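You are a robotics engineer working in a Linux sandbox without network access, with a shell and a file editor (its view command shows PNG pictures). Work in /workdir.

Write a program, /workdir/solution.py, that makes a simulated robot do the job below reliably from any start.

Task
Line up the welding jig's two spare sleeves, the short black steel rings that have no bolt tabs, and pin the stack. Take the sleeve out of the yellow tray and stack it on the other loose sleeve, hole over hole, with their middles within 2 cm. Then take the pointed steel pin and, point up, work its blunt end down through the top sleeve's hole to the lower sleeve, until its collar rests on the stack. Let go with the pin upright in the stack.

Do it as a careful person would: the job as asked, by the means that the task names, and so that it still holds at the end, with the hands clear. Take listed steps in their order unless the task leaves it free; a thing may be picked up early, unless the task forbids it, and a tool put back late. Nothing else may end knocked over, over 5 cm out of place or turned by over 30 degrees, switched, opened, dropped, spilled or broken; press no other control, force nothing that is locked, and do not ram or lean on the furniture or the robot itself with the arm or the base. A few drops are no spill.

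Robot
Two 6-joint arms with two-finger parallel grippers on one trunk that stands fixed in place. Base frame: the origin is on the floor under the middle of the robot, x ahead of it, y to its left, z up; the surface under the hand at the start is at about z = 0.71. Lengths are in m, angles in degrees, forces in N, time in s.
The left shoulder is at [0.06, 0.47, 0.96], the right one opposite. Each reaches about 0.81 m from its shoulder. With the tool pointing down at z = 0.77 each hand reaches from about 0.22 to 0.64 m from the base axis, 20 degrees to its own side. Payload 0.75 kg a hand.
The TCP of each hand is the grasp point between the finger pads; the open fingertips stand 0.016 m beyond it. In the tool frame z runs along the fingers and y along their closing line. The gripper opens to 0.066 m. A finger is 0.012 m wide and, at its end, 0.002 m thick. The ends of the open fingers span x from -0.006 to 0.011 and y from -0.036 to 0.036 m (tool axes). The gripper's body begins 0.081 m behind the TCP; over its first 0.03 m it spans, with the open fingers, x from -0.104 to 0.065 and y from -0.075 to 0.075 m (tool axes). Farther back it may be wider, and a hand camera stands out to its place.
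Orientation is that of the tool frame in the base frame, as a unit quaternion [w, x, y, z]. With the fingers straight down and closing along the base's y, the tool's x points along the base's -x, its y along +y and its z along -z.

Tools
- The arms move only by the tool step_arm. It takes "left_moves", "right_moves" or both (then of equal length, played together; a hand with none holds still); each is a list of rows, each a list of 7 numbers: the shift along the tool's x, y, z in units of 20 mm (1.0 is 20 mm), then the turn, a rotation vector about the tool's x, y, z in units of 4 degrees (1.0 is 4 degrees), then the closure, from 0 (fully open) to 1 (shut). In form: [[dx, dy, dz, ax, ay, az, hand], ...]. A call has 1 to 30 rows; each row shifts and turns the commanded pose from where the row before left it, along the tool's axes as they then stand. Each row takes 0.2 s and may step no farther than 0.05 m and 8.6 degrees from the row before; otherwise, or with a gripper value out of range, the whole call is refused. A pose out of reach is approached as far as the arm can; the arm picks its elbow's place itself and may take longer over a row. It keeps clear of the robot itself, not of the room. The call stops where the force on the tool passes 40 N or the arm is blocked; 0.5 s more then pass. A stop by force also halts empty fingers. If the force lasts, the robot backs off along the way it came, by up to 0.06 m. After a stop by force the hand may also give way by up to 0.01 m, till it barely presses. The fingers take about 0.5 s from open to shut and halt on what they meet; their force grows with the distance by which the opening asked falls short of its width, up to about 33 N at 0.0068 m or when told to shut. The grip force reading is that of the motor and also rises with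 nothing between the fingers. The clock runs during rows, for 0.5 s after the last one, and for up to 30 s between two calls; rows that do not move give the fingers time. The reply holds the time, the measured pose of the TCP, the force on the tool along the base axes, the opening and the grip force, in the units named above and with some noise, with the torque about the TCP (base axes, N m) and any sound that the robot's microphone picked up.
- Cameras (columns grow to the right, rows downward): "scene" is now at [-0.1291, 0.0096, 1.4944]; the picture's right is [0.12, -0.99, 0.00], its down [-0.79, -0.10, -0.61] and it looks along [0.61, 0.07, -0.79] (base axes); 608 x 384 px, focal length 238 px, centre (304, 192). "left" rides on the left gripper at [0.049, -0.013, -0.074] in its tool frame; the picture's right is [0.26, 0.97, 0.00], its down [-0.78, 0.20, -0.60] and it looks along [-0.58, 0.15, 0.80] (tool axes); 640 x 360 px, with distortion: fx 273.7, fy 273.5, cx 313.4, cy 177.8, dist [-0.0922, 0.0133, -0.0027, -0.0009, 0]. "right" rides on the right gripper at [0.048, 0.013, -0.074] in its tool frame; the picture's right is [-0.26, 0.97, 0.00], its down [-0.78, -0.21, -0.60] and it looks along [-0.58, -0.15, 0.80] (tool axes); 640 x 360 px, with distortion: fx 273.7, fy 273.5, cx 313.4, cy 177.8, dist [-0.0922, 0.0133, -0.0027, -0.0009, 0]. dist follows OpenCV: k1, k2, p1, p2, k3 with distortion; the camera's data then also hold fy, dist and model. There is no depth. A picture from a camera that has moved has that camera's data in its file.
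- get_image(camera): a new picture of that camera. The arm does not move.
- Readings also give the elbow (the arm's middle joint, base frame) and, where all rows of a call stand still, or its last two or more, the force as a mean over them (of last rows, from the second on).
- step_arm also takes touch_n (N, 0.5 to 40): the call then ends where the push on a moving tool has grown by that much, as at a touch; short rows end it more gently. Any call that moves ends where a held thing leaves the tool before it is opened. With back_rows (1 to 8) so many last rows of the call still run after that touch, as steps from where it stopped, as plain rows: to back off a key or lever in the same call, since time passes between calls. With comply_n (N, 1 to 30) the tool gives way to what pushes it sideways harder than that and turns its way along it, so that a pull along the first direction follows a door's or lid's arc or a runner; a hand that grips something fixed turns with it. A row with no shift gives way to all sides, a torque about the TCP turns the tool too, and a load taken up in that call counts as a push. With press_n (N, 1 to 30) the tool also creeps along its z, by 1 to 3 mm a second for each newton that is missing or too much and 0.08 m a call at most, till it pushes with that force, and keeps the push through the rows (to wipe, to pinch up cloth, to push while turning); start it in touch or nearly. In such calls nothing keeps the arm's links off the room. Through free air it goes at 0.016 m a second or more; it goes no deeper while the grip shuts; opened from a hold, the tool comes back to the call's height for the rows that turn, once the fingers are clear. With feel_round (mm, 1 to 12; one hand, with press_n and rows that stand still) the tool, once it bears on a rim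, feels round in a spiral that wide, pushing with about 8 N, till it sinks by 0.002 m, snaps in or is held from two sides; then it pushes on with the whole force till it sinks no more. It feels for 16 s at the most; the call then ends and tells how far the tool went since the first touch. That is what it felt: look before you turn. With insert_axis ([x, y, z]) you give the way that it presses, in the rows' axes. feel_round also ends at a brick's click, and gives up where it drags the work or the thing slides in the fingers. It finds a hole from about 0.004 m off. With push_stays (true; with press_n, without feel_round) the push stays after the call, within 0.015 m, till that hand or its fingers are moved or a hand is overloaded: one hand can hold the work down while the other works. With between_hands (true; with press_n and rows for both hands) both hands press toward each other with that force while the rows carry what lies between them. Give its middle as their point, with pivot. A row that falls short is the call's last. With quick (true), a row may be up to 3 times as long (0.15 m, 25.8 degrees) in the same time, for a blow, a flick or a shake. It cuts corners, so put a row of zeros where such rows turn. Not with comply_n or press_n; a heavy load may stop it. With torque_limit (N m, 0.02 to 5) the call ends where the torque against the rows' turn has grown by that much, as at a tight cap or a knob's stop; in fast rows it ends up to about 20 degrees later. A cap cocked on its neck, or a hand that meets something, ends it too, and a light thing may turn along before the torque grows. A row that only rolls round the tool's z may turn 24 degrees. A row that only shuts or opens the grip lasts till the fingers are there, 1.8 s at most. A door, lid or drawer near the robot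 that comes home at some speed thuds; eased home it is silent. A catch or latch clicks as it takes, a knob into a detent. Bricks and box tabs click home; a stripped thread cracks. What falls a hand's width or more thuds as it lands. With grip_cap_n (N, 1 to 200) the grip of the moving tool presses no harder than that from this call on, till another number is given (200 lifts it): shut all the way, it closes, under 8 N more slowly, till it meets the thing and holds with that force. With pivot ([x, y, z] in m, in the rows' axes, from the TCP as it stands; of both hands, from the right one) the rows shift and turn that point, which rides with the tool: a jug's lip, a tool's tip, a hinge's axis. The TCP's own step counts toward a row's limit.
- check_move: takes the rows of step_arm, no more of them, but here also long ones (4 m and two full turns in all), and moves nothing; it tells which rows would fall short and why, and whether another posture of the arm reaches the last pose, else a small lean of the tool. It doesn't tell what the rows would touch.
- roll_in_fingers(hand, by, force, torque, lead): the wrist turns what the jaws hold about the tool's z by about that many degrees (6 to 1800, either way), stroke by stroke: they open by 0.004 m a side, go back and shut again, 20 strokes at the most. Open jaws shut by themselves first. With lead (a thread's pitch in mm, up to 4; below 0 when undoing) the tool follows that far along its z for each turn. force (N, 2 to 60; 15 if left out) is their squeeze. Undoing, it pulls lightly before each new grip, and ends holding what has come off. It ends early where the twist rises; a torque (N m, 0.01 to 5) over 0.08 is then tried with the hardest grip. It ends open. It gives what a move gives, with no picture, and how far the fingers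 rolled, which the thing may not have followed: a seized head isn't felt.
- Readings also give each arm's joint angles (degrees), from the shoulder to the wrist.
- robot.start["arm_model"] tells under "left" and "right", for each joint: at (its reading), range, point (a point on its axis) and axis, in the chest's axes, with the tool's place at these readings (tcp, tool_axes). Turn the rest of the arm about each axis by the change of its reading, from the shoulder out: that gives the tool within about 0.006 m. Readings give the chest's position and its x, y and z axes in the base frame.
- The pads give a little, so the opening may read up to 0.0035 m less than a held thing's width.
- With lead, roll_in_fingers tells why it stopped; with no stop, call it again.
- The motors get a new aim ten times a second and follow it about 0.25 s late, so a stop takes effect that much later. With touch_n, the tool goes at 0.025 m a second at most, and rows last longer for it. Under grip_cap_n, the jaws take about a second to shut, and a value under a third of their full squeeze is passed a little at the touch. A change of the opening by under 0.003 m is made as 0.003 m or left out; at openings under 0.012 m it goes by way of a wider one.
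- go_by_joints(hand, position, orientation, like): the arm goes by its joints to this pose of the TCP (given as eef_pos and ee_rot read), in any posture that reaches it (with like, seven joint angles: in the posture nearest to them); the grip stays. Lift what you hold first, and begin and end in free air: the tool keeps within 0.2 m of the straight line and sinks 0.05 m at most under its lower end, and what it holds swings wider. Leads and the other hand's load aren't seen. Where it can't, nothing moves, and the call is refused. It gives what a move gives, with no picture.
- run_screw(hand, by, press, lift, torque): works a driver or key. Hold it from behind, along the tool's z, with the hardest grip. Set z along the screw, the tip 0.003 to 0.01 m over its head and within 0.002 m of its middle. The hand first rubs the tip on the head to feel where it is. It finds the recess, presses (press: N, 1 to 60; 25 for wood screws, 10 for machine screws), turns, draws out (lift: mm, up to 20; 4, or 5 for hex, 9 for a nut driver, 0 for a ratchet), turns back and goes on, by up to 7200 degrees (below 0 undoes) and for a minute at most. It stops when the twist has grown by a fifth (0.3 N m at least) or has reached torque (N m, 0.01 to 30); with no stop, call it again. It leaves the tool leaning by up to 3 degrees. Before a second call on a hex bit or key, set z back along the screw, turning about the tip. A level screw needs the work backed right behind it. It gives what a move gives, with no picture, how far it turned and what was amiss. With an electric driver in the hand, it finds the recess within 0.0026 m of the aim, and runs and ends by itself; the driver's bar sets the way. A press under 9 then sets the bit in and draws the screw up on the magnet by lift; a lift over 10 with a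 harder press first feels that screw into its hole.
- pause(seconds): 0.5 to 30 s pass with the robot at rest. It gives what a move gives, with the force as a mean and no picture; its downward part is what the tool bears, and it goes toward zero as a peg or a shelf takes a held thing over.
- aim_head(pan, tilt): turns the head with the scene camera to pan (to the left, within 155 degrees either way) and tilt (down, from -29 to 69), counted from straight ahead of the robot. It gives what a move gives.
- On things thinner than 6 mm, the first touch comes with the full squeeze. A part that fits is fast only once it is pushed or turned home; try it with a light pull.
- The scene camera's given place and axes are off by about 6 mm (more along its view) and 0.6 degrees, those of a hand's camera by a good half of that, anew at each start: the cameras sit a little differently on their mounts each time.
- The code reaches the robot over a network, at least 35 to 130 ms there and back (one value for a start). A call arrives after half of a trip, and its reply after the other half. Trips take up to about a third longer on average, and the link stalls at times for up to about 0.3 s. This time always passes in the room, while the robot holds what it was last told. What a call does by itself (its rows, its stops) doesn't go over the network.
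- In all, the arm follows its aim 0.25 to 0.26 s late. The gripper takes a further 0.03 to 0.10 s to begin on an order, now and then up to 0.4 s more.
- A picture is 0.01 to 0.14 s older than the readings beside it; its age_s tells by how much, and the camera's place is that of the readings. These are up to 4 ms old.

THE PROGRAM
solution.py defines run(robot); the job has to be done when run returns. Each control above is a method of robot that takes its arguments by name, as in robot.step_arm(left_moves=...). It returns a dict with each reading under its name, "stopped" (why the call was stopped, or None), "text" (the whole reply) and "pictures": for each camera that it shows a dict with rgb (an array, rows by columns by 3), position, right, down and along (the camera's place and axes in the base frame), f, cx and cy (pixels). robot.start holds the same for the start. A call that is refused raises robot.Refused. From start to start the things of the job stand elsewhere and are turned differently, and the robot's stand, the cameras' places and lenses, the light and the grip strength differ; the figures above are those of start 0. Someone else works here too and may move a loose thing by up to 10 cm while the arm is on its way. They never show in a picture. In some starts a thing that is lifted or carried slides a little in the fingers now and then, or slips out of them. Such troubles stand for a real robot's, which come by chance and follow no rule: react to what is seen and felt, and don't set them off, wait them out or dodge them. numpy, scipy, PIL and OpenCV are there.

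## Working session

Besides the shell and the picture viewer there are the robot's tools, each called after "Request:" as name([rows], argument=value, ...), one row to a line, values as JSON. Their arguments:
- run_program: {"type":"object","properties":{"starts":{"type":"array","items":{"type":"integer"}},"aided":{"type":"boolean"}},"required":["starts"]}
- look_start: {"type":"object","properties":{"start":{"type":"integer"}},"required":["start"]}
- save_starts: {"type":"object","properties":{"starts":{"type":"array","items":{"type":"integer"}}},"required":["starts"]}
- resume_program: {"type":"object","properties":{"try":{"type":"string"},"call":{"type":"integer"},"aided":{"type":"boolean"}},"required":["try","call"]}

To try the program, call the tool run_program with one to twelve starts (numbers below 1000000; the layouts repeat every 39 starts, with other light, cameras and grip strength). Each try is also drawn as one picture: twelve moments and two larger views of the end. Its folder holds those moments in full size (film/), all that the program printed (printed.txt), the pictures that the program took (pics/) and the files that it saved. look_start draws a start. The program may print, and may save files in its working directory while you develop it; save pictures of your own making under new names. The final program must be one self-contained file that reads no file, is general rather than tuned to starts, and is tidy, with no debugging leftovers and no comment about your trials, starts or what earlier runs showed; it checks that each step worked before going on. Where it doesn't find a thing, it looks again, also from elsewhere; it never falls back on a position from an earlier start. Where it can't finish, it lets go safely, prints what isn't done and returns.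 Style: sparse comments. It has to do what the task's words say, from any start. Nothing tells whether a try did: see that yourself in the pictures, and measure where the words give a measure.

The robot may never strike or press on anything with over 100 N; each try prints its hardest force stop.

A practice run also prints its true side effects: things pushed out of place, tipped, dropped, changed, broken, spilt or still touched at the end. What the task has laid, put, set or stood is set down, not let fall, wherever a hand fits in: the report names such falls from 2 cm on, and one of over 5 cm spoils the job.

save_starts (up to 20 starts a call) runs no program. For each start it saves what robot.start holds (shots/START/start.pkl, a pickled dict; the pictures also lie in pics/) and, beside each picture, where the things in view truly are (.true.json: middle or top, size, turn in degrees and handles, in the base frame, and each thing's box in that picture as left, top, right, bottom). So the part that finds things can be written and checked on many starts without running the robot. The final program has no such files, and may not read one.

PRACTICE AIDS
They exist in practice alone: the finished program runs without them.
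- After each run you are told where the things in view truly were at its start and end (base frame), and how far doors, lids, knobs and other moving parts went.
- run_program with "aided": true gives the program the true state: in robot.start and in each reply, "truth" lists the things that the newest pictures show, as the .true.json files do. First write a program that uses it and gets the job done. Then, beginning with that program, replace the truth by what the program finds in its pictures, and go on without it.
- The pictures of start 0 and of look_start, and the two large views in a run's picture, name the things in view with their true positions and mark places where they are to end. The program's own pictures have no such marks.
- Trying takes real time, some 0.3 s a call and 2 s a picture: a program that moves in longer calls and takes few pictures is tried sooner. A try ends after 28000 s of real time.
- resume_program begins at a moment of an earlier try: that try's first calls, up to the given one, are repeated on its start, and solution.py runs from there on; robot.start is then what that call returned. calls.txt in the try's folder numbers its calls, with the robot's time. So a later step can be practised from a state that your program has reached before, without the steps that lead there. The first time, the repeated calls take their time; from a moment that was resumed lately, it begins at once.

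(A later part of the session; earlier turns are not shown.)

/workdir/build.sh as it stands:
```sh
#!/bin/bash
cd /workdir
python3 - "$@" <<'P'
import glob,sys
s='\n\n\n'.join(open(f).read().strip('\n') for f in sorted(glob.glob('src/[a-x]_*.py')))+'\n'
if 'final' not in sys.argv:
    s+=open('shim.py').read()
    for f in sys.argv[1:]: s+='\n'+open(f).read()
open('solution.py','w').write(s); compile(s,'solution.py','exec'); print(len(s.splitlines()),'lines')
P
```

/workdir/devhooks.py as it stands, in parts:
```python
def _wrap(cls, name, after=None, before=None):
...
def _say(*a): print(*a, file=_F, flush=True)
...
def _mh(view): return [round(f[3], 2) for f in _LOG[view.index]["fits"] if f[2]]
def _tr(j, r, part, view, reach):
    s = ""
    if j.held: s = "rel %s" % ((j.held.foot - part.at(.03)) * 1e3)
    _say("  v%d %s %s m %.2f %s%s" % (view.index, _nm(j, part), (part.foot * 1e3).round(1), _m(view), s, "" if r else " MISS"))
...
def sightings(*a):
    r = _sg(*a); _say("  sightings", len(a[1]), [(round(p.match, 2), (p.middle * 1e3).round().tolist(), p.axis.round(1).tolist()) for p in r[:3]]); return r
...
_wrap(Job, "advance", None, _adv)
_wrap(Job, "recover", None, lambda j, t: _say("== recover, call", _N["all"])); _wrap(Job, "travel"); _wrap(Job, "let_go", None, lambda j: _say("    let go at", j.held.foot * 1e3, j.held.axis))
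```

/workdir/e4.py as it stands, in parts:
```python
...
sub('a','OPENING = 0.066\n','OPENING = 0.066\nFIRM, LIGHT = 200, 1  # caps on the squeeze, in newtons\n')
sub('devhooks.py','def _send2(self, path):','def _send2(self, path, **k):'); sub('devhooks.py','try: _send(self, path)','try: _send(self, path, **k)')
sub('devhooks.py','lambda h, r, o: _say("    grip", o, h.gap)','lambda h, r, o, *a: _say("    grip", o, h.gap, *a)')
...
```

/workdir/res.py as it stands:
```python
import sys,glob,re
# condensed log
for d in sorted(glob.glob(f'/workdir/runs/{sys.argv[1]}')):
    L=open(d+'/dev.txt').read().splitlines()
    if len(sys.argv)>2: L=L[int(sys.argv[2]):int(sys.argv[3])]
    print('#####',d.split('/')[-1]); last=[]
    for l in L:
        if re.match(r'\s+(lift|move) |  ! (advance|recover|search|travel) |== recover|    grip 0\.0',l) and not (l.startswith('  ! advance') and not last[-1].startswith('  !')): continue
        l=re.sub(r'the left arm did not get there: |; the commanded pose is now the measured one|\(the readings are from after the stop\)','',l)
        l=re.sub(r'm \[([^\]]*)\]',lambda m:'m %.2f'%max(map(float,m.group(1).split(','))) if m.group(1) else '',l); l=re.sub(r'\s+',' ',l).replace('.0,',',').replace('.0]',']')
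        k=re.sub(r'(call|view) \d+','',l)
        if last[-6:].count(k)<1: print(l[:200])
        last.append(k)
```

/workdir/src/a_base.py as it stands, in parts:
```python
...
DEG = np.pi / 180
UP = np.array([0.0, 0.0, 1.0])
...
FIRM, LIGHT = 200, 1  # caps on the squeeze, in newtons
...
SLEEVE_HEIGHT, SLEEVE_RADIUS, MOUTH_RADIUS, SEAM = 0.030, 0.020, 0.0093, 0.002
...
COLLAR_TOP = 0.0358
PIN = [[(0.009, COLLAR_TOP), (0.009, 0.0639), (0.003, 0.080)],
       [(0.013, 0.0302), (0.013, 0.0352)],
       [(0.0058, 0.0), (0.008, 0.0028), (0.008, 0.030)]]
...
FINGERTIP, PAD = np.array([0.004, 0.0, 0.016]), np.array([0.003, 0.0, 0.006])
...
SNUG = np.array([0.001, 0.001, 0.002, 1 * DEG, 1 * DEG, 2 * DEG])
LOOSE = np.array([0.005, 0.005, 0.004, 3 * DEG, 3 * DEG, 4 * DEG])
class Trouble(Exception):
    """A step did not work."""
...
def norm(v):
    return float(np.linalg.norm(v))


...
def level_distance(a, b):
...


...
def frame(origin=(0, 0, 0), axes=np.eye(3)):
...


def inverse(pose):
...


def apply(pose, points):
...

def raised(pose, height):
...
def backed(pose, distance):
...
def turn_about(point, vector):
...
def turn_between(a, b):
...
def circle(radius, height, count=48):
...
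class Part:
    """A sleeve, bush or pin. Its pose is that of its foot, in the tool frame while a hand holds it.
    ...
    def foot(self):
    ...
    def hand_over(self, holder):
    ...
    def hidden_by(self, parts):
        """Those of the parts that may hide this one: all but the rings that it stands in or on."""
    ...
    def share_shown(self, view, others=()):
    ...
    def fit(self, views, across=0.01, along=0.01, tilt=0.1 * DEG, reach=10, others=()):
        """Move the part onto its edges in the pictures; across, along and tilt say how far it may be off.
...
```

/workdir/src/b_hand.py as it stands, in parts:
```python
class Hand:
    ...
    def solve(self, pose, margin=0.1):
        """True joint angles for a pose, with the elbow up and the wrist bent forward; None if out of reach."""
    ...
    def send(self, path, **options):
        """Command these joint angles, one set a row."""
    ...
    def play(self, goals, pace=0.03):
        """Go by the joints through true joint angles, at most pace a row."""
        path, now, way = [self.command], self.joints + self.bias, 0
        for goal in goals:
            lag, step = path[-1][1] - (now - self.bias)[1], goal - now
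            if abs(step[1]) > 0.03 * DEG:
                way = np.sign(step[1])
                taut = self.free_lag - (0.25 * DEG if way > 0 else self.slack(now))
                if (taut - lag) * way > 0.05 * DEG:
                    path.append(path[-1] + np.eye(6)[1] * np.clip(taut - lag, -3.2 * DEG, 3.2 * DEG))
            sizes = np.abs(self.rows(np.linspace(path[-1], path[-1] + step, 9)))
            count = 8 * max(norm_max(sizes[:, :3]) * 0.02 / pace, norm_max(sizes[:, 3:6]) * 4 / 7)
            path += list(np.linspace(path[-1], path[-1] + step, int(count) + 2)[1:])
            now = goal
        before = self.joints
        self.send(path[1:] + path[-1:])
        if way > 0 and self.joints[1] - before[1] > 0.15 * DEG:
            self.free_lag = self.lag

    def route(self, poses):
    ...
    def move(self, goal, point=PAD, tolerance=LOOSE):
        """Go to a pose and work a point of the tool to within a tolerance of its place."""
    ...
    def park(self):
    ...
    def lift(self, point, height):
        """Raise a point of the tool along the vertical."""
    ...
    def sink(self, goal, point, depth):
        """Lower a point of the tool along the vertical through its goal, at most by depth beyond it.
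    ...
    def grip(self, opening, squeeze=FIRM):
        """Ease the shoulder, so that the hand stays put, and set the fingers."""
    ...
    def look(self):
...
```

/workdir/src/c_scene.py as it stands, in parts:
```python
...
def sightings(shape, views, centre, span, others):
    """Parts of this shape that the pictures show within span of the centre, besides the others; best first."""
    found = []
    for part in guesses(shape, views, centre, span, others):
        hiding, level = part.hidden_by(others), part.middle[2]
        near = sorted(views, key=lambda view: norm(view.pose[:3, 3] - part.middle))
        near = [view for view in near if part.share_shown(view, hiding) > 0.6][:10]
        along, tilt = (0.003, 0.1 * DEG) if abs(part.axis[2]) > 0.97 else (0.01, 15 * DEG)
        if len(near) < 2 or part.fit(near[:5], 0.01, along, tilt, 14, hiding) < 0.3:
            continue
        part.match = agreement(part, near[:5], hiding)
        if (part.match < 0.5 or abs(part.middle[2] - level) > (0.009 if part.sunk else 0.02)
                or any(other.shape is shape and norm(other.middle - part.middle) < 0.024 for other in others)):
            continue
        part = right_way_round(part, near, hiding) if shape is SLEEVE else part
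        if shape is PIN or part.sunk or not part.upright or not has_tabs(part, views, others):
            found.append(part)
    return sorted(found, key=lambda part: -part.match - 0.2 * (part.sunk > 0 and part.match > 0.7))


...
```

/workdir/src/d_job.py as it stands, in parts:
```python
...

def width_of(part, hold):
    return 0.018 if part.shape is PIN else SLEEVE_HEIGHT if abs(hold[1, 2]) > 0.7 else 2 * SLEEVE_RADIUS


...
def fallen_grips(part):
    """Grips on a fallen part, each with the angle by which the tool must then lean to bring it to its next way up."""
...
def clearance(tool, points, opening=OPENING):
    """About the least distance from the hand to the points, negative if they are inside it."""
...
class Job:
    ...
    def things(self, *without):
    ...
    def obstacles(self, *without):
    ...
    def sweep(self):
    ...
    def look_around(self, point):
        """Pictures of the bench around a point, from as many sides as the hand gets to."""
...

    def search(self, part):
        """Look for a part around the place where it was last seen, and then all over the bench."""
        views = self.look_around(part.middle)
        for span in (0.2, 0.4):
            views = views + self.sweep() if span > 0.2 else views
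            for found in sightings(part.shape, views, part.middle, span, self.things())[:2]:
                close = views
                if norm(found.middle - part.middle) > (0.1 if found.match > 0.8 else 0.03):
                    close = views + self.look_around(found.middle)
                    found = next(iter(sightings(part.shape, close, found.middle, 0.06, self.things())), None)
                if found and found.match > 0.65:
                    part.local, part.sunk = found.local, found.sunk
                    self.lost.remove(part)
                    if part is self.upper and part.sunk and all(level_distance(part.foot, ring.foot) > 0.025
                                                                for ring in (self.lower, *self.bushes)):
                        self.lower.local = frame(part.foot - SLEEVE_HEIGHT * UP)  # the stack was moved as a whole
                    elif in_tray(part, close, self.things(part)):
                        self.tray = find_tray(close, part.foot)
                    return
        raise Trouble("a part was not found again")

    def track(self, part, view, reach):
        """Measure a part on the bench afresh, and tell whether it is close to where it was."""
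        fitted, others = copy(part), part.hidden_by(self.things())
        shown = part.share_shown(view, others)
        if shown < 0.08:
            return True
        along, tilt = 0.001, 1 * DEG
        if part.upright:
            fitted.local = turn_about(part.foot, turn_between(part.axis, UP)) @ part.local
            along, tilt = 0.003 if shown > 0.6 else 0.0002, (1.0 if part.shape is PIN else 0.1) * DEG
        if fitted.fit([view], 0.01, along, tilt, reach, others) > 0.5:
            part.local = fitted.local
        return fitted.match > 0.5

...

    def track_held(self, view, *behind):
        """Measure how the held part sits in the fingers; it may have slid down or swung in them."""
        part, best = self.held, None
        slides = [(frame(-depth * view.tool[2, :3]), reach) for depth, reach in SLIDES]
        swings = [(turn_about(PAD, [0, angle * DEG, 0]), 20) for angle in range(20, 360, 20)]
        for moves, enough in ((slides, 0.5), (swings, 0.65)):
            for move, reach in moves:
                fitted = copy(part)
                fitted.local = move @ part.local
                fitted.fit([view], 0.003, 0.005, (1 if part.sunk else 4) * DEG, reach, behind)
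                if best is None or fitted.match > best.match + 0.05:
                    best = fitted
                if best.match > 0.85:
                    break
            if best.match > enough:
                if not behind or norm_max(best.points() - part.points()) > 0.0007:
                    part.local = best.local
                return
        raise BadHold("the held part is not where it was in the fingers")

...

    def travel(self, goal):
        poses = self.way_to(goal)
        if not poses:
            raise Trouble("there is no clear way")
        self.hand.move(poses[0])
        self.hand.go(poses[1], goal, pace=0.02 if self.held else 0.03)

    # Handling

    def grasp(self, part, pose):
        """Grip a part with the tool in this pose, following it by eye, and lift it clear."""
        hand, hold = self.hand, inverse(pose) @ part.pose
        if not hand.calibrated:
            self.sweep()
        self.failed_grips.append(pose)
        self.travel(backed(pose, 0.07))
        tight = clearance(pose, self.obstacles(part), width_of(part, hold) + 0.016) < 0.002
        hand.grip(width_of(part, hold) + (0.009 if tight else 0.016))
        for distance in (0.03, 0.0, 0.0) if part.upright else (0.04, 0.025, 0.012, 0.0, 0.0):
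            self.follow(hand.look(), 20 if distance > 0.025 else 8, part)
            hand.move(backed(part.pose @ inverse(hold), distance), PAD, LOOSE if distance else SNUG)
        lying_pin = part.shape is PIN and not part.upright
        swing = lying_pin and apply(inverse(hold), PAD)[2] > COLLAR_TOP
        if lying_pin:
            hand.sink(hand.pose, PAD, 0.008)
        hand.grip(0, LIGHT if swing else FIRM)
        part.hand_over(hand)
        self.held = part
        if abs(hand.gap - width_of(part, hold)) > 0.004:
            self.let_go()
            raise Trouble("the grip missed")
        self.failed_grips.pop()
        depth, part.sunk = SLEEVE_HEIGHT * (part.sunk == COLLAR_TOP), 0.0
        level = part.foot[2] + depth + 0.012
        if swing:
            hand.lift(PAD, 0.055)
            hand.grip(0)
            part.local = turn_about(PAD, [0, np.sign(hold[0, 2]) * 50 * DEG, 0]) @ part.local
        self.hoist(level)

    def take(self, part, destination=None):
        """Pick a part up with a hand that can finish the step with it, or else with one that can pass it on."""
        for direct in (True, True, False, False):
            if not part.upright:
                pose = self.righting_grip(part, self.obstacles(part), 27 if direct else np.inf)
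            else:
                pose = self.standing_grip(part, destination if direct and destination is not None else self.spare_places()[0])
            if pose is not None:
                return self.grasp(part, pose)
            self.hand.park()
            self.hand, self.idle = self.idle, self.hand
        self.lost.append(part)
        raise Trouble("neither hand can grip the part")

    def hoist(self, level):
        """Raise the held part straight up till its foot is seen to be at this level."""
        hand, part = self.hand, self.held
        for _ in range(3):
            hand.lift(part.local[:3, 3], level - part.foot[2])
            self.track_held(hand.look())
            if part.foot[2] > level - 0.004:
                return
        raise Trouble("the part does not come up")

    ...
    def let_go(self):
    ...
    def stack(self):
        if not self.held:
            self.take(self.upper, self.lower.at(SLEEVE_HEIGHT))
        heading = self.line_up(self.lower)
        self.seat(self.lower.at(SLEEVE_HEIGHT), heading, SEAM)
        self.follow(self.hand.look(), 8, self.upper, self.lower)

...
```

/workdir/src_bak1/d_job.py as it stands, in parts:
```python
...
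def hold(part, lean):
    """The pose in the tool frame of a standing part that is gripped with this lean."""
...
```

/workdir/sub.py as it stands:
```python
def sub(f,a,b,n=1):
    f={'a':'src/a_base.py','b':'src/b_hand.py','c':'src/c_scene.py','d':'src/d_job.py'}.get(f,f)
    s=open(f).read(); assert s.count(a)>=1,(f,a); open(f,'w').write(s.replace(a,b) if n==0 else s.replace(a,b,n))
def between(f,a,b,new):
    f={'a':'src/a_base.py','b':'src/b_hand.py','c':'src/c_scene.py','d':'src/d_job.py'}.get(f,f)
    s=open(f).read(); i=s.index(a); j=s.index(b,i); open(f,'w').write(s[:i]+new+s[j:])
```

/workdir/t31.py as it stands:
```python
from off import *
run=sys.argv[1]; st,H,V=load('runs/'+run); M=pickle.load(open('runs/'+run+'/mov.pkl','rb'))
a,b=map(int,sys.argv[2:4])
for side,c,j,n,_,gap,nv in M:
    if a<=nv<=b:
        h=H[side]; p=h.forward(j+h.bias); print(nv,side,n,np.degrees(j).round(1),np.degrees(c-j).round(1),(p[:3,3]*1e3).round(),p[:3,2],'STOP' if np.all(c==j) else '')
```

```bash
cd /workdir && grep "grip 0 " runs/030_start25/dev.txt | tail -12 | tr '\n' ';'; echo; grep "grip 0 \|righting" runs/030_start16/dev.txt | tail -14 | cut -c1-100; grep "righting" runs/030_start3/dev.txt | tail -4;  python3 t31.py 030_start3 104 105 | cut -c1-150| head -14; grep -B6 -A3 "MISS" runs/030_start13/dev.txt | cut -c1-150; python3 t30.py 030_start13 73 74 >/dev/null; cp v/a.png v/b.png; python3 t30.py 030_start3 102 104 > /dev/null; cp v/a.png v/c.png;  python3 t30.py 030_start25 75 80 > /dev/null; python3 -c "
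import cv2,numpy as np
cv2.imwrite('v/a.png',cv2.resize(np.vstack([cv2.imread('v/%s.png'%k) for k in 'bca']),None,fx=.8,fy=.8,interpolation=cv2.INTER_AREA))"
```

```text
    grip 0 0.0126 200;    grip 0 0.0124 200;    grip 0 0.0124 200;    grip 0 0.0124 200;    grip 0 0.0126 200;    grip 0 0.0124 200;    grip 0 0.0124 200;    grip 0 0.0124 200;    grip 0 0.0124 200;    grip 0 0.0124 200;    grip 0 0.0126 200;    grip 0 0.0126 200;
    grip 0 0.0
    grip 0 0.0398 200
    grip 0 0.0
    grip 0 0.0395 200
    grip 0 0.0403 200
    grip 0 0.017 200
    grip 0 0.0
    grip 0 0.0
    grip 0 0.0305 1
    grip 0 0.0125 200
    grip 0 0.0345 1
    grip 0 0.0125 200
    grip 0 0.0225 1
    grip 0 0.0305 1
104 left 2 [  42.3   61.7   53.8  -10.5   54.2 -138.7] [ 0.1  0.3  0.5  0.5 -0.4  0.2] [525.  82. 730.] [ 0.24 -0.05 -0.97] 
104 left 2 [  42.3   61.8   53.6  -10.5   54.3 -138.5] [ 0.3  0.3  0.7  0.6 -0.5  0. ] [525.  81. 729.] [ 0.24 -0.04 -0.97] 
104 left 2 [  42.3   62.1   53.1  -10.3   54.5 -138.4] [ 0.4  0.1  1.3  0.5 -0.7 -0. ] [525.  81. 729.] [ 0.24 -0.05 -0.97] 
104 left 3 [  42.4   62.1   53.1  -10.6   54.6 -138.2] [ 0.4 -2.4  1.6  0.8 -0.8 -0.2] [525.  80. 729.] [ 0.24 -0.04 -0.97] 
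104 left 2 [  42.4   61.9   53.4  -10.6   54.4 -137.9] [ 0.5 -2.2  1.5  0.8 -0.6 -0.4] [525.  81. 729.] [ 0.24 -0.04 -0.97] 
104 left 2 [  42.3   61.7   53.8  -10.4   54.1 -137.9] [ 0.6 -1.9  1.1  0.7 -0.2 -0.5] [524.  81. 729.] [ 0.24 -0.05 -0.97] 
104 left 3 [  42.3   61.7   53.9  -10.4   54.1 -137.8] [ 0.7 -0.   1.1  0.6 -0.2 -0.6] [524.  81. 730.] [ 0.24 -0.05 -0.97] 
104 left 2 [  42.3   61.7   53.9  -10.4   54.1 -137.8] [ 0.8  0.1  1.2  0.6 -0.2 -0.7] [524.  81. 730.] [ 0.24 -0.05 -0.97] 
104 left 2 [  42.4   61.7   53.8  -10.5   54.2 -137.7] [ 0.9  0.2  1.3  0.6 -0.4 -0.8] [524.  81. 730.] [ 0.24 -0.05 -0.97] 
105 left 2 [  42.4   61.8   53.8  -10.6   53.9 -137.8] [ 1.   0.3  1.2  0.8 -0.  -0.7] [525.  80. 729.] [ 0.24 -0.05 -0.97] 
105 left 2 [  42.4   61.8   53.8  -10.8   53.9 -137.8] [ 1.   0.4  1.3  1.   0.1 -0.8] [525.  80. 729.] [ 0.24 -0.05 -0.97] 
105 left 2 [  42.4   61.7   53.8  -10.7   54.  -137.8] [ 1.1  0.5  1.4  1.1  0.1 -0.9] [525.  81. 729.] [ 0.24 -0.05 -0.97] 
105 left 2 [  42.4   61.8   53.7  -10.6   54.2 -137.6] [ 1.2  0.5  1.6  1.1  0.  -1. ] [525.  81. 729.] [ 0.24 -0.05 -0.97] 
105 left 2 [  42.4   61.7   53.7  -10.6   54.2 -137.5] [ 1.3  0.6  1.6  1.2  0.1 -1.2] [525.  81. 729.] [ 0.24 -0.05 -0.97] 
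    grip 0.066 0.066
  v72 upper [220.6 -77.9 739.2] m 0.93 
  v72 lower [220.  -79.6 710.4] m 0.84 
== advance, call 690
plan right (30.0, 56.2)
    grip 0.034 0.034
  v73 pin [424.3  73.7 708. ] m 0.19  MISS
  ! advance a part is not where it was view 73 call 727
== recover, call 727
== advance, call 727
```

View /workdir/v/a.png

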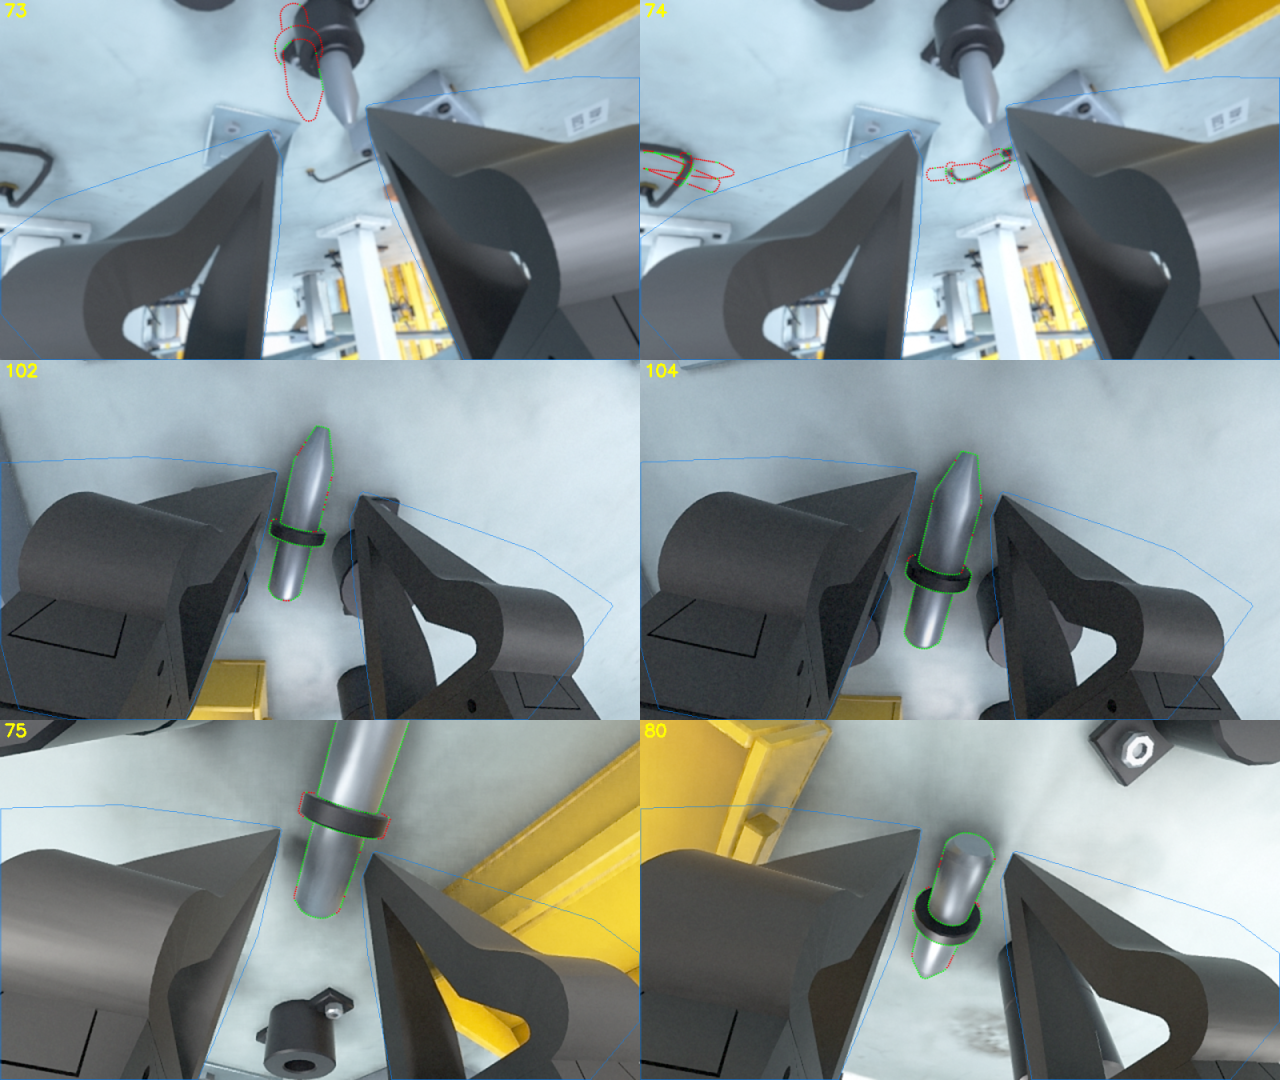

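```bash
cd /workdir && cat > e5.py <<'E'
from sub import *
sub('b','''            self.free_lag = self.lag
''','''            self.free_lag = min(self.lag, 0.8 * DEG)
''')
sub('c','''                or any(other.shape is shape and norm(other.middle - part.middle) < 0.024 for other in others)):''',
'''                or any(other.shape is shape and norm((other.middle - part.middle) / [0.034, 0.034, 0.024]) < 1 for other in others)):''')
sub('d','''def width_of(part, hold):
    return 0.018 if part.shape is PIN else SLEEVE_HEIGHT if abs(hold[1, 2]) > 0.7 else 2 * SLEEVE_RADIUS
''','''def above_collar(hold):
    return apply(inverse(hold), PAD)[2] > COLLAR_TOP


def width_of(part, hold):
    if part.shape is PIN:
        return 0.018 if above_collar(hold) else 0.015
    return SLEEVE_HEIGHT if abs(hold[1, 2]) > 0.7 else 2 * SLEEVE_RADIUS
''')
between('d','    def search(self, part):','                    part.local, part.sunk = found','''    def search(self, part):
        """Look for a part around the place where it was last seen, then all over the bench; else leave it to the other hand."""
        views = [] if self.hand.calibrated else self.sweep()
        views += self.look_around(part.middle)
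        for span in (0.2, 0.4):
            views = views + self.sweep() if span > 0.2 else views
            for found in sightings(part.shape, views, part.middle, span, self.things())[:2]:
                close = views
                if found.match < 0.75 or level_distance(found.middle, part.middle) > 0.1:
                    close = views + self.look_around(found.middle)
                    found = next(iter(sightings(part.shape, close, found.middle, 0.06, self.things())), None)
                if found and found.match > 0.6:
''')
sub('d','''        raise Trouble("a part was not found again")''','''        if not self.held:
            self.change_hands()
        raise Trouble("a part was not found again")''')
between('d','    def track(self','    def track_held','''    def track(self, part, view, reach, shifts=(0,)):
        """Measure a part on the bench afresh, and tell whether it is close to where it was, or to one of these shifts."""
        others, start = part.hidden_by(self.things()), part.local
        shown, along, tilt = part.share_shown(view, others), 0.001, 1 * DEG
        if shown < 0.08:
            return True
        if part.upright:
            start = turn_about(part.foot, turn_between(part.axis, UP)) @ start
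            along, tilt = 0.003 if shown > 0.6 else 0.0002, (1.0 if part.shape is PIN else 0.1) * DEG
        for shift in shifts:
            fitted = Part(part.shape, frame(shift) @ start, part.sunk)
            if fitted.fit([view], 0.01, along, tilt, reach, others) > (0.7 if np.any(shift) else 0.5):
                part.local = fitted.local
                return True
        return False

    def follow(self, view, reach, part, *beneath):
        """Track a part, which has to be seen, and the ones that bear it."""
        before, shifts = part.foot, (0, *circle(0.012, 0, 6), *circle(0.024, 0, 12))
        if not self.track(part, view, reach, shifts):
            self.lost.append(part)
            raise Trouble("a part is not where it was")
        for other in beneath:
            self.track(other, view, 8, (0, part.foot - before))
        if norm(part.foot - before) > 0.014:
            raise Trouble("a part has moved")

''')
between('d','''        for distance in (0.03, 0.0, 0.0) if''','''        self.failed_grips.pop()''','''        lying_pin = part.shape is PIN and not part.upright
        for distance in (0.03, 0.0, 0.0) if part.upright else (0.04, 0.025, 0.012, 0.0, 0.0):
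            self.follow(hand.look(), 20 if distance > 0.025 else 8, part)
            goal = raised(backed(part.pose @ inverse(hold), distance), 0.005 * lying_pin)
            hand.move(goal, PAD, LOOSE if distance else SNUG)
        if lying_pin:
            hand.sink(goal, PAD, 0.013)
        hand.grip(0)
        part.hand_over(hand)
        self.held = part
        if abs(hand.gap - width_of(part, hold)) > 0.0045:
            self.let_go()
            raise Trouble("the grip missed")
''')
sub('d','''        if swing:
            hand.lift(PAD, 0.055)
''','''        if lying_pin and above_collar(hold):
            hand.grip(0, LIGHT)
            hand.lift(PAD, 0.055)
''')
sub('d','''        for direct in (True, True, False, False):
            if not part.upright:''','''        if self.hand.side != "left":
            self.change_hands()
        for direct in (True, True, False, False):
            if not part.upright:''')
sub('d','''                return self.grasp(part, pose)
            self.hand.park()
            self.hand, self.idle = self.idle, self.hand
''','''                return self.grasp(part, pose)
            self.change_hands()
''')
sub('d','''    # Handling

''','''    def change_hands(self):
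        self.hand.park()
        self.hand, self.idle = self.idle, self.hand

    # Handling

''')
sub('d','''        hand, part = self.hand, self.held
        if part:
            hand.grip(0)
''','''        hand, part = self.hand, self.held
        hand.send([hand.joints])
        if part:
            hand.grip(0)
''')
sub('devhooks.py','def _tr(j, r, part, view, reach):','def _tr(j, r, part, view, *a):')
sub('devhooks.py','''_wrap(Job, "recover"''','''_wrap(Job, "change_hands", lambda j, r: _say("hand", j.hand.side)); _wrap(Job, "recover"''')
E
python3 e5.py; echo '{"upper":[None],"pin":["tilt","drop"]}' > kinds.txt; ./build.sh exp9.py
```

```text
1485 lines
```

Request:
run_program(starts=[13,3,20,16,25,9,22,35], aided=true)

```text
start 13: the program ran to its end; ended at 323 s after 493 calls; force stops 0; side effects: none; picture: runs/031_start13/film.png
truly, at the start (base frame, m): spare bush middle [0.23, 0.13, 0.729], turned -90.0 degrees; spare bush middle [0.228, -0.082, 0.725], turned -116.0 degrees; locating pin middle [0.43, 0.08, 0.75], turned -90.0 degrees; shim middle [0.4, -0.315, 0.711], turned -65.0 degrees; pin tray middle [0.25, 0.13, 0.727], turned -90.0 degrees; front right hand clamp middle [0.673, -0.169, 1.195], turned to -0.0 degrees (shut 0.0, open 75.0); shim middle [0.51, -0.375, 0.712], turned -125.0 degrees; gusset bracket middle [0.55, 0.1, 0.728], turned -78.0 degrees
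truly, at the end (base frame, m): spare bush middle [0.229, -0.082, 0.755], turned -89.0 degrees; locating pin middle [0.229, -0.081, 0.78], turned 150.0 degrees; pin tray middle [0.25, 0.13, 0.727], turned -90.0 degrees; shim middle [0.4, -0.315, 0.711], turned -65.0 degrees; shim middle [0.51, -0.375, 0.712], turned -125.0 degrees; gusset bracket middle [0.55, 0.1, 0.728], turned -78.0 degrees
truly, parts that move: front right hand clamp turns from 0 (shut) to 75 (open) degrees: -0 at the start, -0 to -0 on the way, -0 at the end
{'upper': None, 'pin': 'tilt'}
advance: pretended slip
Done: the sleeves are stacked and pinned.

start 3: the program ran to its end; ended at 651 s after 616 calls; force stops 0; side effects: none; picture: runs/031_start3/film.png
truly, at the start (base frame, m): spare bush middle [0.28, 0.18, 0.729], turned -90.0 degrees; spare bush middle [0.379, 0.036, 0.725], turned 108.0 degrees; locating pin middle [0.48, 0.13, 0.75], turned -90.0 degrees; shim middle [0.45, -0.265, 0.711], turned -65.0 degrees; pin tray middle [0.3, 0.18, 0.727], turned -90.0 degrees; gusset bracket middle [0.6, 0.15, 0.728], turned -78.0 degrees; shim middle [0.56, -0.325, 0.712], turned -125.0 degrees; gusset bracket middle [0.5, 0.69, 0.758], turned -90.0 degrees; front right hand clamp middle [0.723, -0.119, 1.195], turned to -0.0 degrees (shut 0.0, open 75.0)
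truly, at the end (base frame, m): spare bush middle [0.378, 0.035, 0.755], turned -72.0 degrees; spare bush middle [0.378, 0.035, 0.725], turned 108.0 degrees; locating pin middle [0.378, 0.034, 0.78], turned -67.0 degrees; pin tray middle [0.297, 0.182, 0.727], turned -90.0 degrees; gusset bracket middle [0.6, 0.15, 0.728], turned -78.0 degrees; shim middle [0.45, -0.265, 0.711], turned -65.0 degrees; shim middle [0.56, -0.325, 0.712], turned -125.0 degrees
truly, parts that move: front right hand clamp turns from 0 (shut) to 75 (open) degrees: -0 at the start, -0 to -0 on the way, -0 at the end
{'upper': None, 'pin': 'drop'}
advance: pretended slip
advance: a part was not found again
advance: the pin missed the hole
Done: the sleeves are stacked and pinned.

start 20: the program ran to its end; ended at 1888 s after 1522 calls; force stops 0; side effects: pin tipped; pin was dropped, not set down; picture: runs/031_start20/film.png
truly, at the start (base frame, m): spare bush middle [0.33, 0.18, 0.729], turned -90.0 degrees; spare bush middle [0.41, 0.067, 0.725], turned 176.0 degrees; locating pin middle [0.53, 0.13, 0.75], turned -90.0 degrees; pin tray middle [0.35, 0.18, 0.727], turned -90.0 degrees; shim middle [0.5, -0.265, 0.711], turned -65.0 degrees
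truly, at the end (base frame, m): spare bush middle [0.412, 0.065, 0.755], turned -102.0 degrees; spare bush middle [0.41, 0.067, 0.725], turned 176.0 degrees; locating pin middle [0.473, 0.044, 0.722], turned 118.0 degrees; pin tray middle [0.35, 0.18, 0.727], turned -90.0 degrees; shim middle [0.5, -0.265, 0.711], turned -65.0 degrees; shim middle [0.61, -0.325, 0.712], turned -125.0 degrees
truly, parts that move: front right hand clamp turns from 0 (shut) to 75 (open) degrees: -0 at the start, -0 to -0 on the way, -0 at the end
{'upper': None, 'pin': 'drop'}
advance: pretended slip
advance: neither hand can grip the part
advance: neither hand can grip the part
advance: neither hand can grip the part
advance: neither hand can grip the part
advance: neither hand can grip the part
advance: a part was not found again
advance: neither hand can grip the part
advance: neither hand can grip the part
advance: neither hand can grip the part
advance: neither hand can grip the part
advance: neither hand can grip the part
advance: neither hand can grip the part
advance: neither hand can grip the part
advance: neither hand can grip the part
advance: neither hand can grip the part
Not done: the pin is not in the stack.

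start 16: the program ran to its end; ended at 663 s after 536 calls; force stops 0; side effects: pin tipped; pin was dropped, not set down; picture: runs/031_start16/film.png
truly, at the start (base frame, m): spare bush middle [0.33, 0.23, 0.729], turned -90.0 degrees; spare bush middle [0.434, -0.074, 0.725], turned 101.0 degrees; locating pin middle [0.53, 0.18, 0.75], turned -90.0 degrees; pin tray middle [0.35, 0.23, 0.727], turned -90.0 degrees; shim middle [0.5, -0.215, 0.711], turned -65.0 degrees; gusset bracket middle [0.65, 0.2, 0.728], turned -78.0 degrees; shim middle [0.61, -0.275, 0.712], turned -125.0 degrees
truly, at the end (base frame, m): spare bush middle [0.434, -0.074, 0.755], turned -54.0 degrees; spare bush middle [0.434, -0.074, 0.725], turned 101.0 degrees; locating pin middle [0.479, 0.037, 0.722], turned 133.0 degrees; pin tray middle [0.35, 0.23, 0.727], turned -90.0 degrees; shim middle [0.5, -0.215, 0.711], turned -65.0 degrees; shim middle [0.61, -0.275, 0.712], turned -125.0 degrees
truly, parts that move: front right hand clamp turns from 0 (shut) to 75 (open) degrees: -0 at the start, -0 to -0 on the way, -0 at the end
{'upper': None, 'pin': 'drop'}
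advance: pretended slip
advance: neither hand can grip the part
advance: neither hand can grip the part
advance: neither hand can grip the part
advance: neither hand can grip the part
advance: neither hand can grip the part
advance: neither hand can grip the part
advance: neither hand can grip the part
advance: neither hand can grip the part
advance: neither hand can grip the part
advance: neither hand can grip the part
advance: neither hand can grip the part
advance: neither hand can grip the part
advance: neither hand can grip the part
advance: neither hand can grip the part
advance: neither hand can grip the part
Not done: the pin is not in the stack.

start 25: the program ran to its end; ended at 477 s after 408 calls; force stops 0; side effects: pin tipped; pin was dropped, not set down; picture: runs/031_start25/film.png
truly, at the start (base frame, m): spare bush middle [0.33, 0.18, 0.729], turned -90.0 degrees; spare bush middle [0.421, -0.009, 0.725], turned -154.0 degrees; locating pin middle [0.53, 0.13, 0.75], turned -90.0 degrees; pin tray middle [0.35, 0.18, 0.727], turned -90.0 degrees; gusset bracket middle [0.65, 0.15, 0.728], turned -78.0 degrees; shim middle [0.5, -0.265, 0.711], turned -65.0 degrees
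truly, at the end (base frame, m): spare bush middle [0.422, -0.011, 0.755], turned -97.0 degrees; spare bush middle [0.421, -0.009, 0.725], turned -154.0 degrees; locating pin middle [0.471, -0.003, 0.722], turned 31.0 degrees; pin tray middle [0.35, 0.18, 0.727], turned -90.0 degrees; shim middle [0.5, -0.265, 0.711], turned -65.0 degrees; shim middle [0.61, -0.325, 0.712], turned -125.0 degrees
{'upper': None, 'pin': 'tilt'}
advance: pretended slip
advance: neither hand can grip the part
advance: neither hand can grip the part
advance: neither hand can grip the part
advance: neither hand can grip the part
advance: neither hand can grip the part
advance: neither hand can grip the part
advance: neither hand can grip the part
advance: neither hand can grip the part
advance: neither hand can grip the part
advance: neither hand can grip the part
advance: neither hand can grip the part
advance: neither hand can grip the part
advance: neither hand can grip the part
advance: neither hand can grip the part
advance: neither hand can grip the part
Not done: the pin is not in the stack.

start 9: the program ran to its end; ended at 408 s after 391 calls; force stops 2, the hardest at 40 N; side effects: pin tipped; picture: runs/031_start9/film.png
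truly, at the start (base frame, m): spare bush middle [0.38, 0.28, 0.729], turned -90.0 degrees; spare bush middle [0.432, -0.01, 0.725], turned 140.0 degrees; locating pin middle [0.58, 0.23, 0.75], turned -90.0 degrees; pin tray middle [0.4, 0.28, 0.727], turned -90.0 degrees; shim middle [0.55, -0.165, 0.711], turned -65.0 degrees; gusset bracket middle [0.7, 0.25, 0.728], turned -78.0 degrees
truly, at the end (base frame, m): spare bush middle [0.434, -0.011, 0.755], turned -52.0 degrees; spare bush middle [0.432, -0.01, 0.725], turned 140.0 degrees; locating pin middle [0.564, 0.08, 0.722], turned 178.0 degrees; pin tray middle [0.4, 0.28, 0.727], turned -90.0 degrees
truly, parts that move: front right hand clamp turns from 0 (shut) to 75 (open) degrees: -0 at the start, -0 to -0 on the way, -0 at the end
{'upper': None, 'pin': 'tilt'}
advance: the left arm did not get there: stopped in row 3 (left hand): the force on the tool passed its limit at 40 N (the readings are from after the stop); the commanded pose is now the measured one
advance: the left arm did not get there: stopped in row 5 (left hand): the force on the tool passed its limit at 40 N (the readings are from after the stop); the commanded pose is now the measured one
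advance: neither hand can grip the part
advance: neither hand can grip the part
advance: neither hand can grip the part
advance: neither hand can grip the part
advance: neither hand can grip the part
advance: neither hand can grip the part
advance: neither hand can grip the part
advance: neither hand can grip the part
advance: neither hand can grip the part
advance: neither hand can grip the part
advance: neither hand can grip the part
advance: neither hand can grip the part
advance: neither hand can grip the part
advance: neither hand can grip the part
Not done: the pin is not in the stack.

start 22: the program ran to its end; ended at 439 s after 422 calls; force stops 0; side effects: none; picture: runs/031_start22/film.png
truly, at the start (base frame, m): spare bush middle [0.33, 0.23, 0.729], turned -90.0 degrees; spare bush middle [0.334, 0.011, 0.725], turned -36.0 degrees; locating pin middle [0.53, 0.18, 0.75], turned -90.0 degrees; shim middle [0.5, -0.215, 0.711], turned -65.0 degrees; pin tray middle [0.35, 0.23, 0.727], turned -90.0 degrees; gusset bracket middle [0.65, 0.2, 0.728], turned -78.0 degrees; shim middle [0.61, -0.275, 0.712], turned -125.0 degrees
truly, at the end (base frame, m): spare bush middle [0.333, 0.011, 0.755], turned -144.0 degrees; spare bush middle [0.334, 0.011, 0.725], turned -36.0 degrees; locating pin middle [0.332, 0.011, 0.78], turned -72.0 degrees; pin tray middle [0.35, 0.23, 0.727], turned -90.0 degrees; shim middle [0.5, -0.215, 0.711], turned -65.0 degrees; gusset bracket middle [0.65, 0.2, 0.728], turned -78.0 degrees; shim middle [0.61, -0.275, 0.712], turned -125.0 degrees
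{'upper': None, 'pin': 'tilt'}
advance: pretended slip
Done: the sleeves are stacked and pinned.

start 35: the program ran to its end; ended at 432 s after 384 calls; force stops 0; side effects: none; picture: runs/031_start35/film.png
truly, at the start (base frame, m): spare bush middle [0.33, 0.13, 0.729], turned -90.0 degrees; spare bush middle [0.326, -0.031, 0.725], turned 111.0 degrees; locating pin middle [0.53, 0.08, 0.75], turned -90.0 degrees; pin tray middle [0.35, 0.13, 0.727], turned -90.0 degrees; shim middle [0.5, -0.315, 0.711], turned -65.0 degrees; gusset bracket middle [0.65, 0.1, 0.728], turned -78.0 degrees
truly, at the end (base frame, m): spare bush middle [0.326, -0.031, 0.755], turned -107.0 degrees; spare bush middle [0.326, -0.031, 0.725], turned 111.0 degrees; locating pin middle [0.326, -0.03, 0.78], turned -103.0 degrees; pin tray middle [0.349, 0.13, 0.727], turned -90.0 degrees; shim middle [0.5, -0.315, 0.711], turned -65.0 degrees; gusset bracket middle [0.65, 0.1, 0.728], turned -78.0 degrees; shim middle [0.61, -0.375, 0.712], turned -125.0 degrees
truly, parts that move: front right hand clamp turns from 0 (shut) to 75 (open) degrees: -0 at the start, -0 to -0 on the way, -0 at the end
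{'upper': None, 'pin': 'tilt'}
advance: pretended slip
Done: the sleeves are stacked and pinned.
```

```bash
cd /workdir && python3 res.py 031_start9 | cut -c1-160 | head -34; cat > t38.py <<'E'
from mc import *
for d in sys.argv[1:]:
    f=sorted(glob.glob('runs/'+d+'/ck_*'),key=lambda f:int(f.split('_')[-1][:-4]))
    j=next(j for j in map(ckpt,[x[5:] for x in f]) if j.pin and not j.pin.upright and not j.lost); p=j.pin; ob=j.obstacles(p)
    print(d,p.middle*1e3,p.axis,'stack',j.lower.foot*1e3,[b.foot[:2]*1e3 for b in j.bushes])
    for h in (j.hand,j.idle):
        s=h.side
        for pose,a in fallen_grips(p):
            hold=inverse(pose)@p.pose; poses=[pose, backed(pose, 0.035), backed(pose, 0.07), raised(pose, 0.06)]
            st=max(map(h.stretch,poses)); q=h.solve(pose)
            if st<.61: s+=' | %.0f st%.0f r%.0f%s'%(a,st*1e3,1e3*min(clearance(x,ob,width_of(p,hold)+.014) for x in poses),'' if q is not None else ' X')
        print('  ',s)
E
python3 t38.py 031_start20 031_start16 031_start25 031_start9
```

```text
##### 031_start9
{'upper': None, 'pin': 'tilt'}
== advance, call 0
cal True [ 0. -0.03 -0.04 3.68 -1.34 -3.86]
survey [('pin', [580, 216, 708]), ('upper', [381, 271, 712]), ('lower', [426, -21, 707]), ('?', [578, 136, 707]), ('?', [580, 216, 707]), ('?', [565, -240, 710]
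plan left (18, -81.8)
 v12 upper [381. 272.7 712.7] m 0.97 
 v13 upper [380.8 272.9 712.1] m 0.96 
 v14 upper [380.5 272.9 711.6] m 0.77 
 grip 0 0.0394
 v15 held [11.4 0.2 21.5] ax [17.8 0.5] m 0.91 gap 0.0394 z 727.0
plan left (17.8, -53.3)
 v16 held [11.4 0.2 21.5] ax [17.8 0.5] m 0.91 gap 0.0394 z 761.6
 v16 lower [425.1 -20.4 708. ] m 0.96 rel [-48.36 -28.89 23.53]
 v17 held [11.4 0.2 21.5] ax [17.8 0.5] m 0.87 gap 0.0394 z 757.3
 v17 lower [426. -19.8 708. ] m 0.84 rel [-1.1 -2.71 19.32]
 v18 held [11. 0.3 22.1] ax [17.6 -0.1] m 0.87 gap 0.0394 z 742.5
 v18 lower [425.6 -19.5 708. ] m 0.79 rel [ 1.82 -0.01 4.56]
 sink 13 [-1.75 0.54 0.8 0.01 0.29 -0.2 ] lag 0.31 0.31
 v19 held [11.1 0.3 22. ] ax [17.8 -0.1] m 0.88 gap 0.0394 z 737.6
 let go at [427.95 -21.16 737.61] [-0. -0. 1.]
 v20 upper [427.8 -20.9 737.5] m 0.97 
 v20 lower [426. -20.2 707.9] m 0.89 
== advance, call 80
plan left (22, -26.0)
 v21 pin [581.4 216.4 706.4] m 0.96 
 v22 pin [581.1 216.5 706.8] m 0.99 
 v23 pin [580.9 216.8 707.2] m 0.98 
 grip 0 0.0168
 v24 held [22.2 0.5 54.2] ax [21.3 0.2] m 0.97 gap 0.0168 z 751.0
plan left (21.3, -34.1)
 ! advance stopped in row 3 (left hand): the force on the tool passed its limit at 40 N view 24 call 121
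 grip 0 0.0
== advance, call 126
031_start20 [468.85  40.45 719.93] [-0.7  -0.7  -0.14] stack [405.27  65.22 709.3 ] [array([525.27,  46.36]), array([525.44, 126.29])]
   left | 37 st603 r-10 X | 52 st595 r-8 X | 67 st594 r-4 X | 82 st601 r3 X | 88 st606 r-0 X | 88 st607 r-10 X | 82 st602 r-2 X | 67 st595 r-7 X | 52 st595 r-8 X | 37 st603 r-9 X | 90 st597 r-4 X | 90 st594 r-5 X | 90 st599 r-6 X | 90 st599 r-6 X | 90 st594 r-7 X | 90 st596 r-5 X
   right | 10 st505 r-6 | 16 st519 r-6 | 22 st535 r-9 | 37 st582 r-10 X | 37 st587 r-9 X | 22 st540 r-7 | 16 st523 r-6 | 10 st508 r-3 | 4 st496 r-1 | -2 st486 r1
031_start16 [485.96  44.17 719.29] [ 0.37  0.92 -0.14] stack [441.64 -67.06 709.93] [array([535.5 , 108.82]), array([534.  , 189.03])]
   left | 10 st567 r-21 X | 16 st567 r-11 X | 22 st569 r-1 X | 37 st579 r19 X | 52 st595 r28 X | 52 st598 r21 X | 37 st580 r13 X | 22 st570 r3 X | 16 st567 r-0 X | 10 st566 r-2 X | 4 st567 r-7 X | -2 st569 r-12 X | 90 st593 r25 X | 90 st595 r35 X
   right | 82 st592 r12 X | 88 st577 r2 X | 94 st563 r-10 X | 100 st551 r-23 X | 106 st542 r-36 X | 94 st560 r-43 X | 88 st573 r-32 X | 82 st588 r-24 X | 90 st595 r14 X | 90 st590 r9 X
031_start25 [466.64 -12.02 718.09] [ 0.36 -0.92 -0.15] stack [415.76 -15.38 707.48] [array([524.93,  41.9 ]), array([527.92, 121.47]), array([ 516.49, -327.67])]
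   left | 68 st601 r-8 X | 83 st557 r-15 | 89 st541 r-16 | 95 st528 r-17 | 101 st516 r-17 | 107 st508 r-17 | 95 st524 r-25 | 89 st537 r-17 | 83 st552 r-16 | 68 st596 r-9 X | 90 st609 r-12 X | 90 st559 r-6 | 90 st554 r-9 | 90 st603 r-10 X
   right | 11 st566 r14 X | 17 st567 r12 X | 23 st571 r10 X | 38 st584 r-0 X | 53 st604 r-6 X | 53 st607 r-5 X | 38 st586 r5 X | 23 st572 r12 X | 17 st568 r13 X | 11 st566 r14 X | 5 st565 r15 X | -1 st566 r16 X | 90 st601 r-10 X | 90 st604 r-11 X
031_start9 [561.13  65.79 717.89] [ 0.25 -0.96 -0.15] stack [426.   -20.24 707.95] [array([577.93, 135.93]), array([579.92, 216.13]), array([ 565.47, -239.77])]
   left | 83 st582 r9 X | 89 st570 r4 X | 95 st560 r-2 X | 101 st551 r-7 X | 107 st545 r-11 X | 95 st557 r-19 X | 89 st567 r-8 X | 83 st579 r1 X | 90 st584 r-4 X | 90 st580 r0 X
   right
```

```bash
cd /workdir && python3 t31.py 031_start9 25 30 | cut -c1-150 | head -14; sed -n 112,130p runs/031_start9/calls.txt | cut -c1-170; grep -n "TEXT\|stopped" runs/031_start9/dev.txt | cut -c1-150
```

```text
25 left 3 [25.9 39.9 79.3 -3.5 40.3  3.3] [-0.  -2.4 -0.2  0.1 -0.   0.3] [577. 219. 821.] [ 0.34 -0.16 -0.93] 
25 left 8 [34.1 40.1 78.3 -4.  41.8  4.4] [ 0.   0.1 -0.1  0.1 -0.4 -0. ] [537. 148. 823.] [ 0.3  -0.2  -0.93] 
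25 left 7 [ 41.4  64.7  30.6 -24.8  92.8  12.4] [ 0.  -0.8  1.7 -0.2 -0.8  0.4] [538. 145. 822.] [ 0.16  0.34 -0.93] 
25 left 1 [ 41.4  64.7  30.3 -25.   92.9  12.4] [ 0.  -1.2  2.  -0.  -0.9  0.4] [539. 145. 824.] [ 0.16  0.34 -0.93] 
25 left 5 [ 41.4  64.8  29.4 -25.2  93.4  12.3] [-0.  -1.3  2.9  0.2 -1.4  0.5] [540. 144. 827.] [ 0.17  0.34 -0.92] 
25 left 3 [ 41.4  62.7  32.4 -25.1  93.   12.5] [0. 0. 0. 0. 0. 0.] [536. 147. 834.] [ 0.16  0.35 -0.92] STOP
25 left 1 [ 41.4  62.7  32.4 -25.1  93.   12.5] [-0.  0.  0.  0. -0.  0.] [536. 147. 834.] [ 0.16  0.35 -0.92] 
25 left 1 [ 41.4  62.7  32.4 -24.9  93.1  12.3] [-0.  -1.1  0.  -0.1 -0.1  0.1] [536. 147. 834.] [ 0.16  0.35 -0.93] 
25 left 5 [ 41.4  62.7  32.3 -25.1  93.   12.4] [-0.  -1.1  0.2  0.   0.   0. ] [537. 147. 835.] [ 0.16  0.34 -0.92] 
25 left 1 [ 41.4  62.7  32.2 -25.1  93.   12.4] [-0.  -1.2  0.2  0.   0.   0.1] [537. 147. 835.] [ 0.16  0.34 -0.92] 
25 left 5 [ 41.4  62.7  31.9 -24.9  93.2  12.3] [ 0.  -1.2  0.5 -0.2 -0.1  0.2] [537. 146. 836.] [ 0.16  0.34 -0.93] 
26 left 3 [ 41.4  60.3  32.  -25.   94.5  11.7] [-0.  -1.9  0.3 -0.2 -0.2  0.3] [537. 146. 860.] [ 0.17  0.33 -0.93] 
26 left 3 [ 41.4  60.1  33.8 -24.9  93.2  12.2] [-0.   0.1 -1.2 -0.1  0.7  0. ] [536. 147. 853.] [ 0.17  0.33 -0.93] 
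26 left 26 [ 40.7  57.   35.5 -22.7  91.6  22.6] [0. 0. 0. 0. 0. 0.] [538. 145. 872.] [ 0.18  0.28 -0.94] STOP
112 119.9 s get_image
113 120.2 s check_move
114 120.3 s check_move
115 121.4 s step_arm
116 123.6 s step_arm
117 123.6 s check_move
118 125.6 s step_arm
119 126.3 s step_arm
120 128.1 s step_arm
121 129.6 s step_arm
122 130.4 s step_arm
123 131.3 s step_arm
124 133.3 s step_arm
125 134.0 s step_arm
126 136.0 s step_arm
127 136.1 s get_image
128 136.2 s check_move
129 136.2 s check_move
130 136.3 s check_move
43:  ! advance the left arm did not get there: stopped in row 3 (left hand): the force on the tool passed its limit at 40 N (the readings are from aft
48:  ! travel the left arm did not get there: stopped in row 5 (left hand): the force on the tool passed its limit at 40 N (the readings are from afte
49:  ! search the left arm did not get there: stopped in row 5 (left hand): the force on the tool passed its limit at 40 N (the readings are from afte
50:  ! advance the left arm did not get there: stopped in row 5 (left hand): the force on the tool passed its limit at 40 N (the readings are from aft
```

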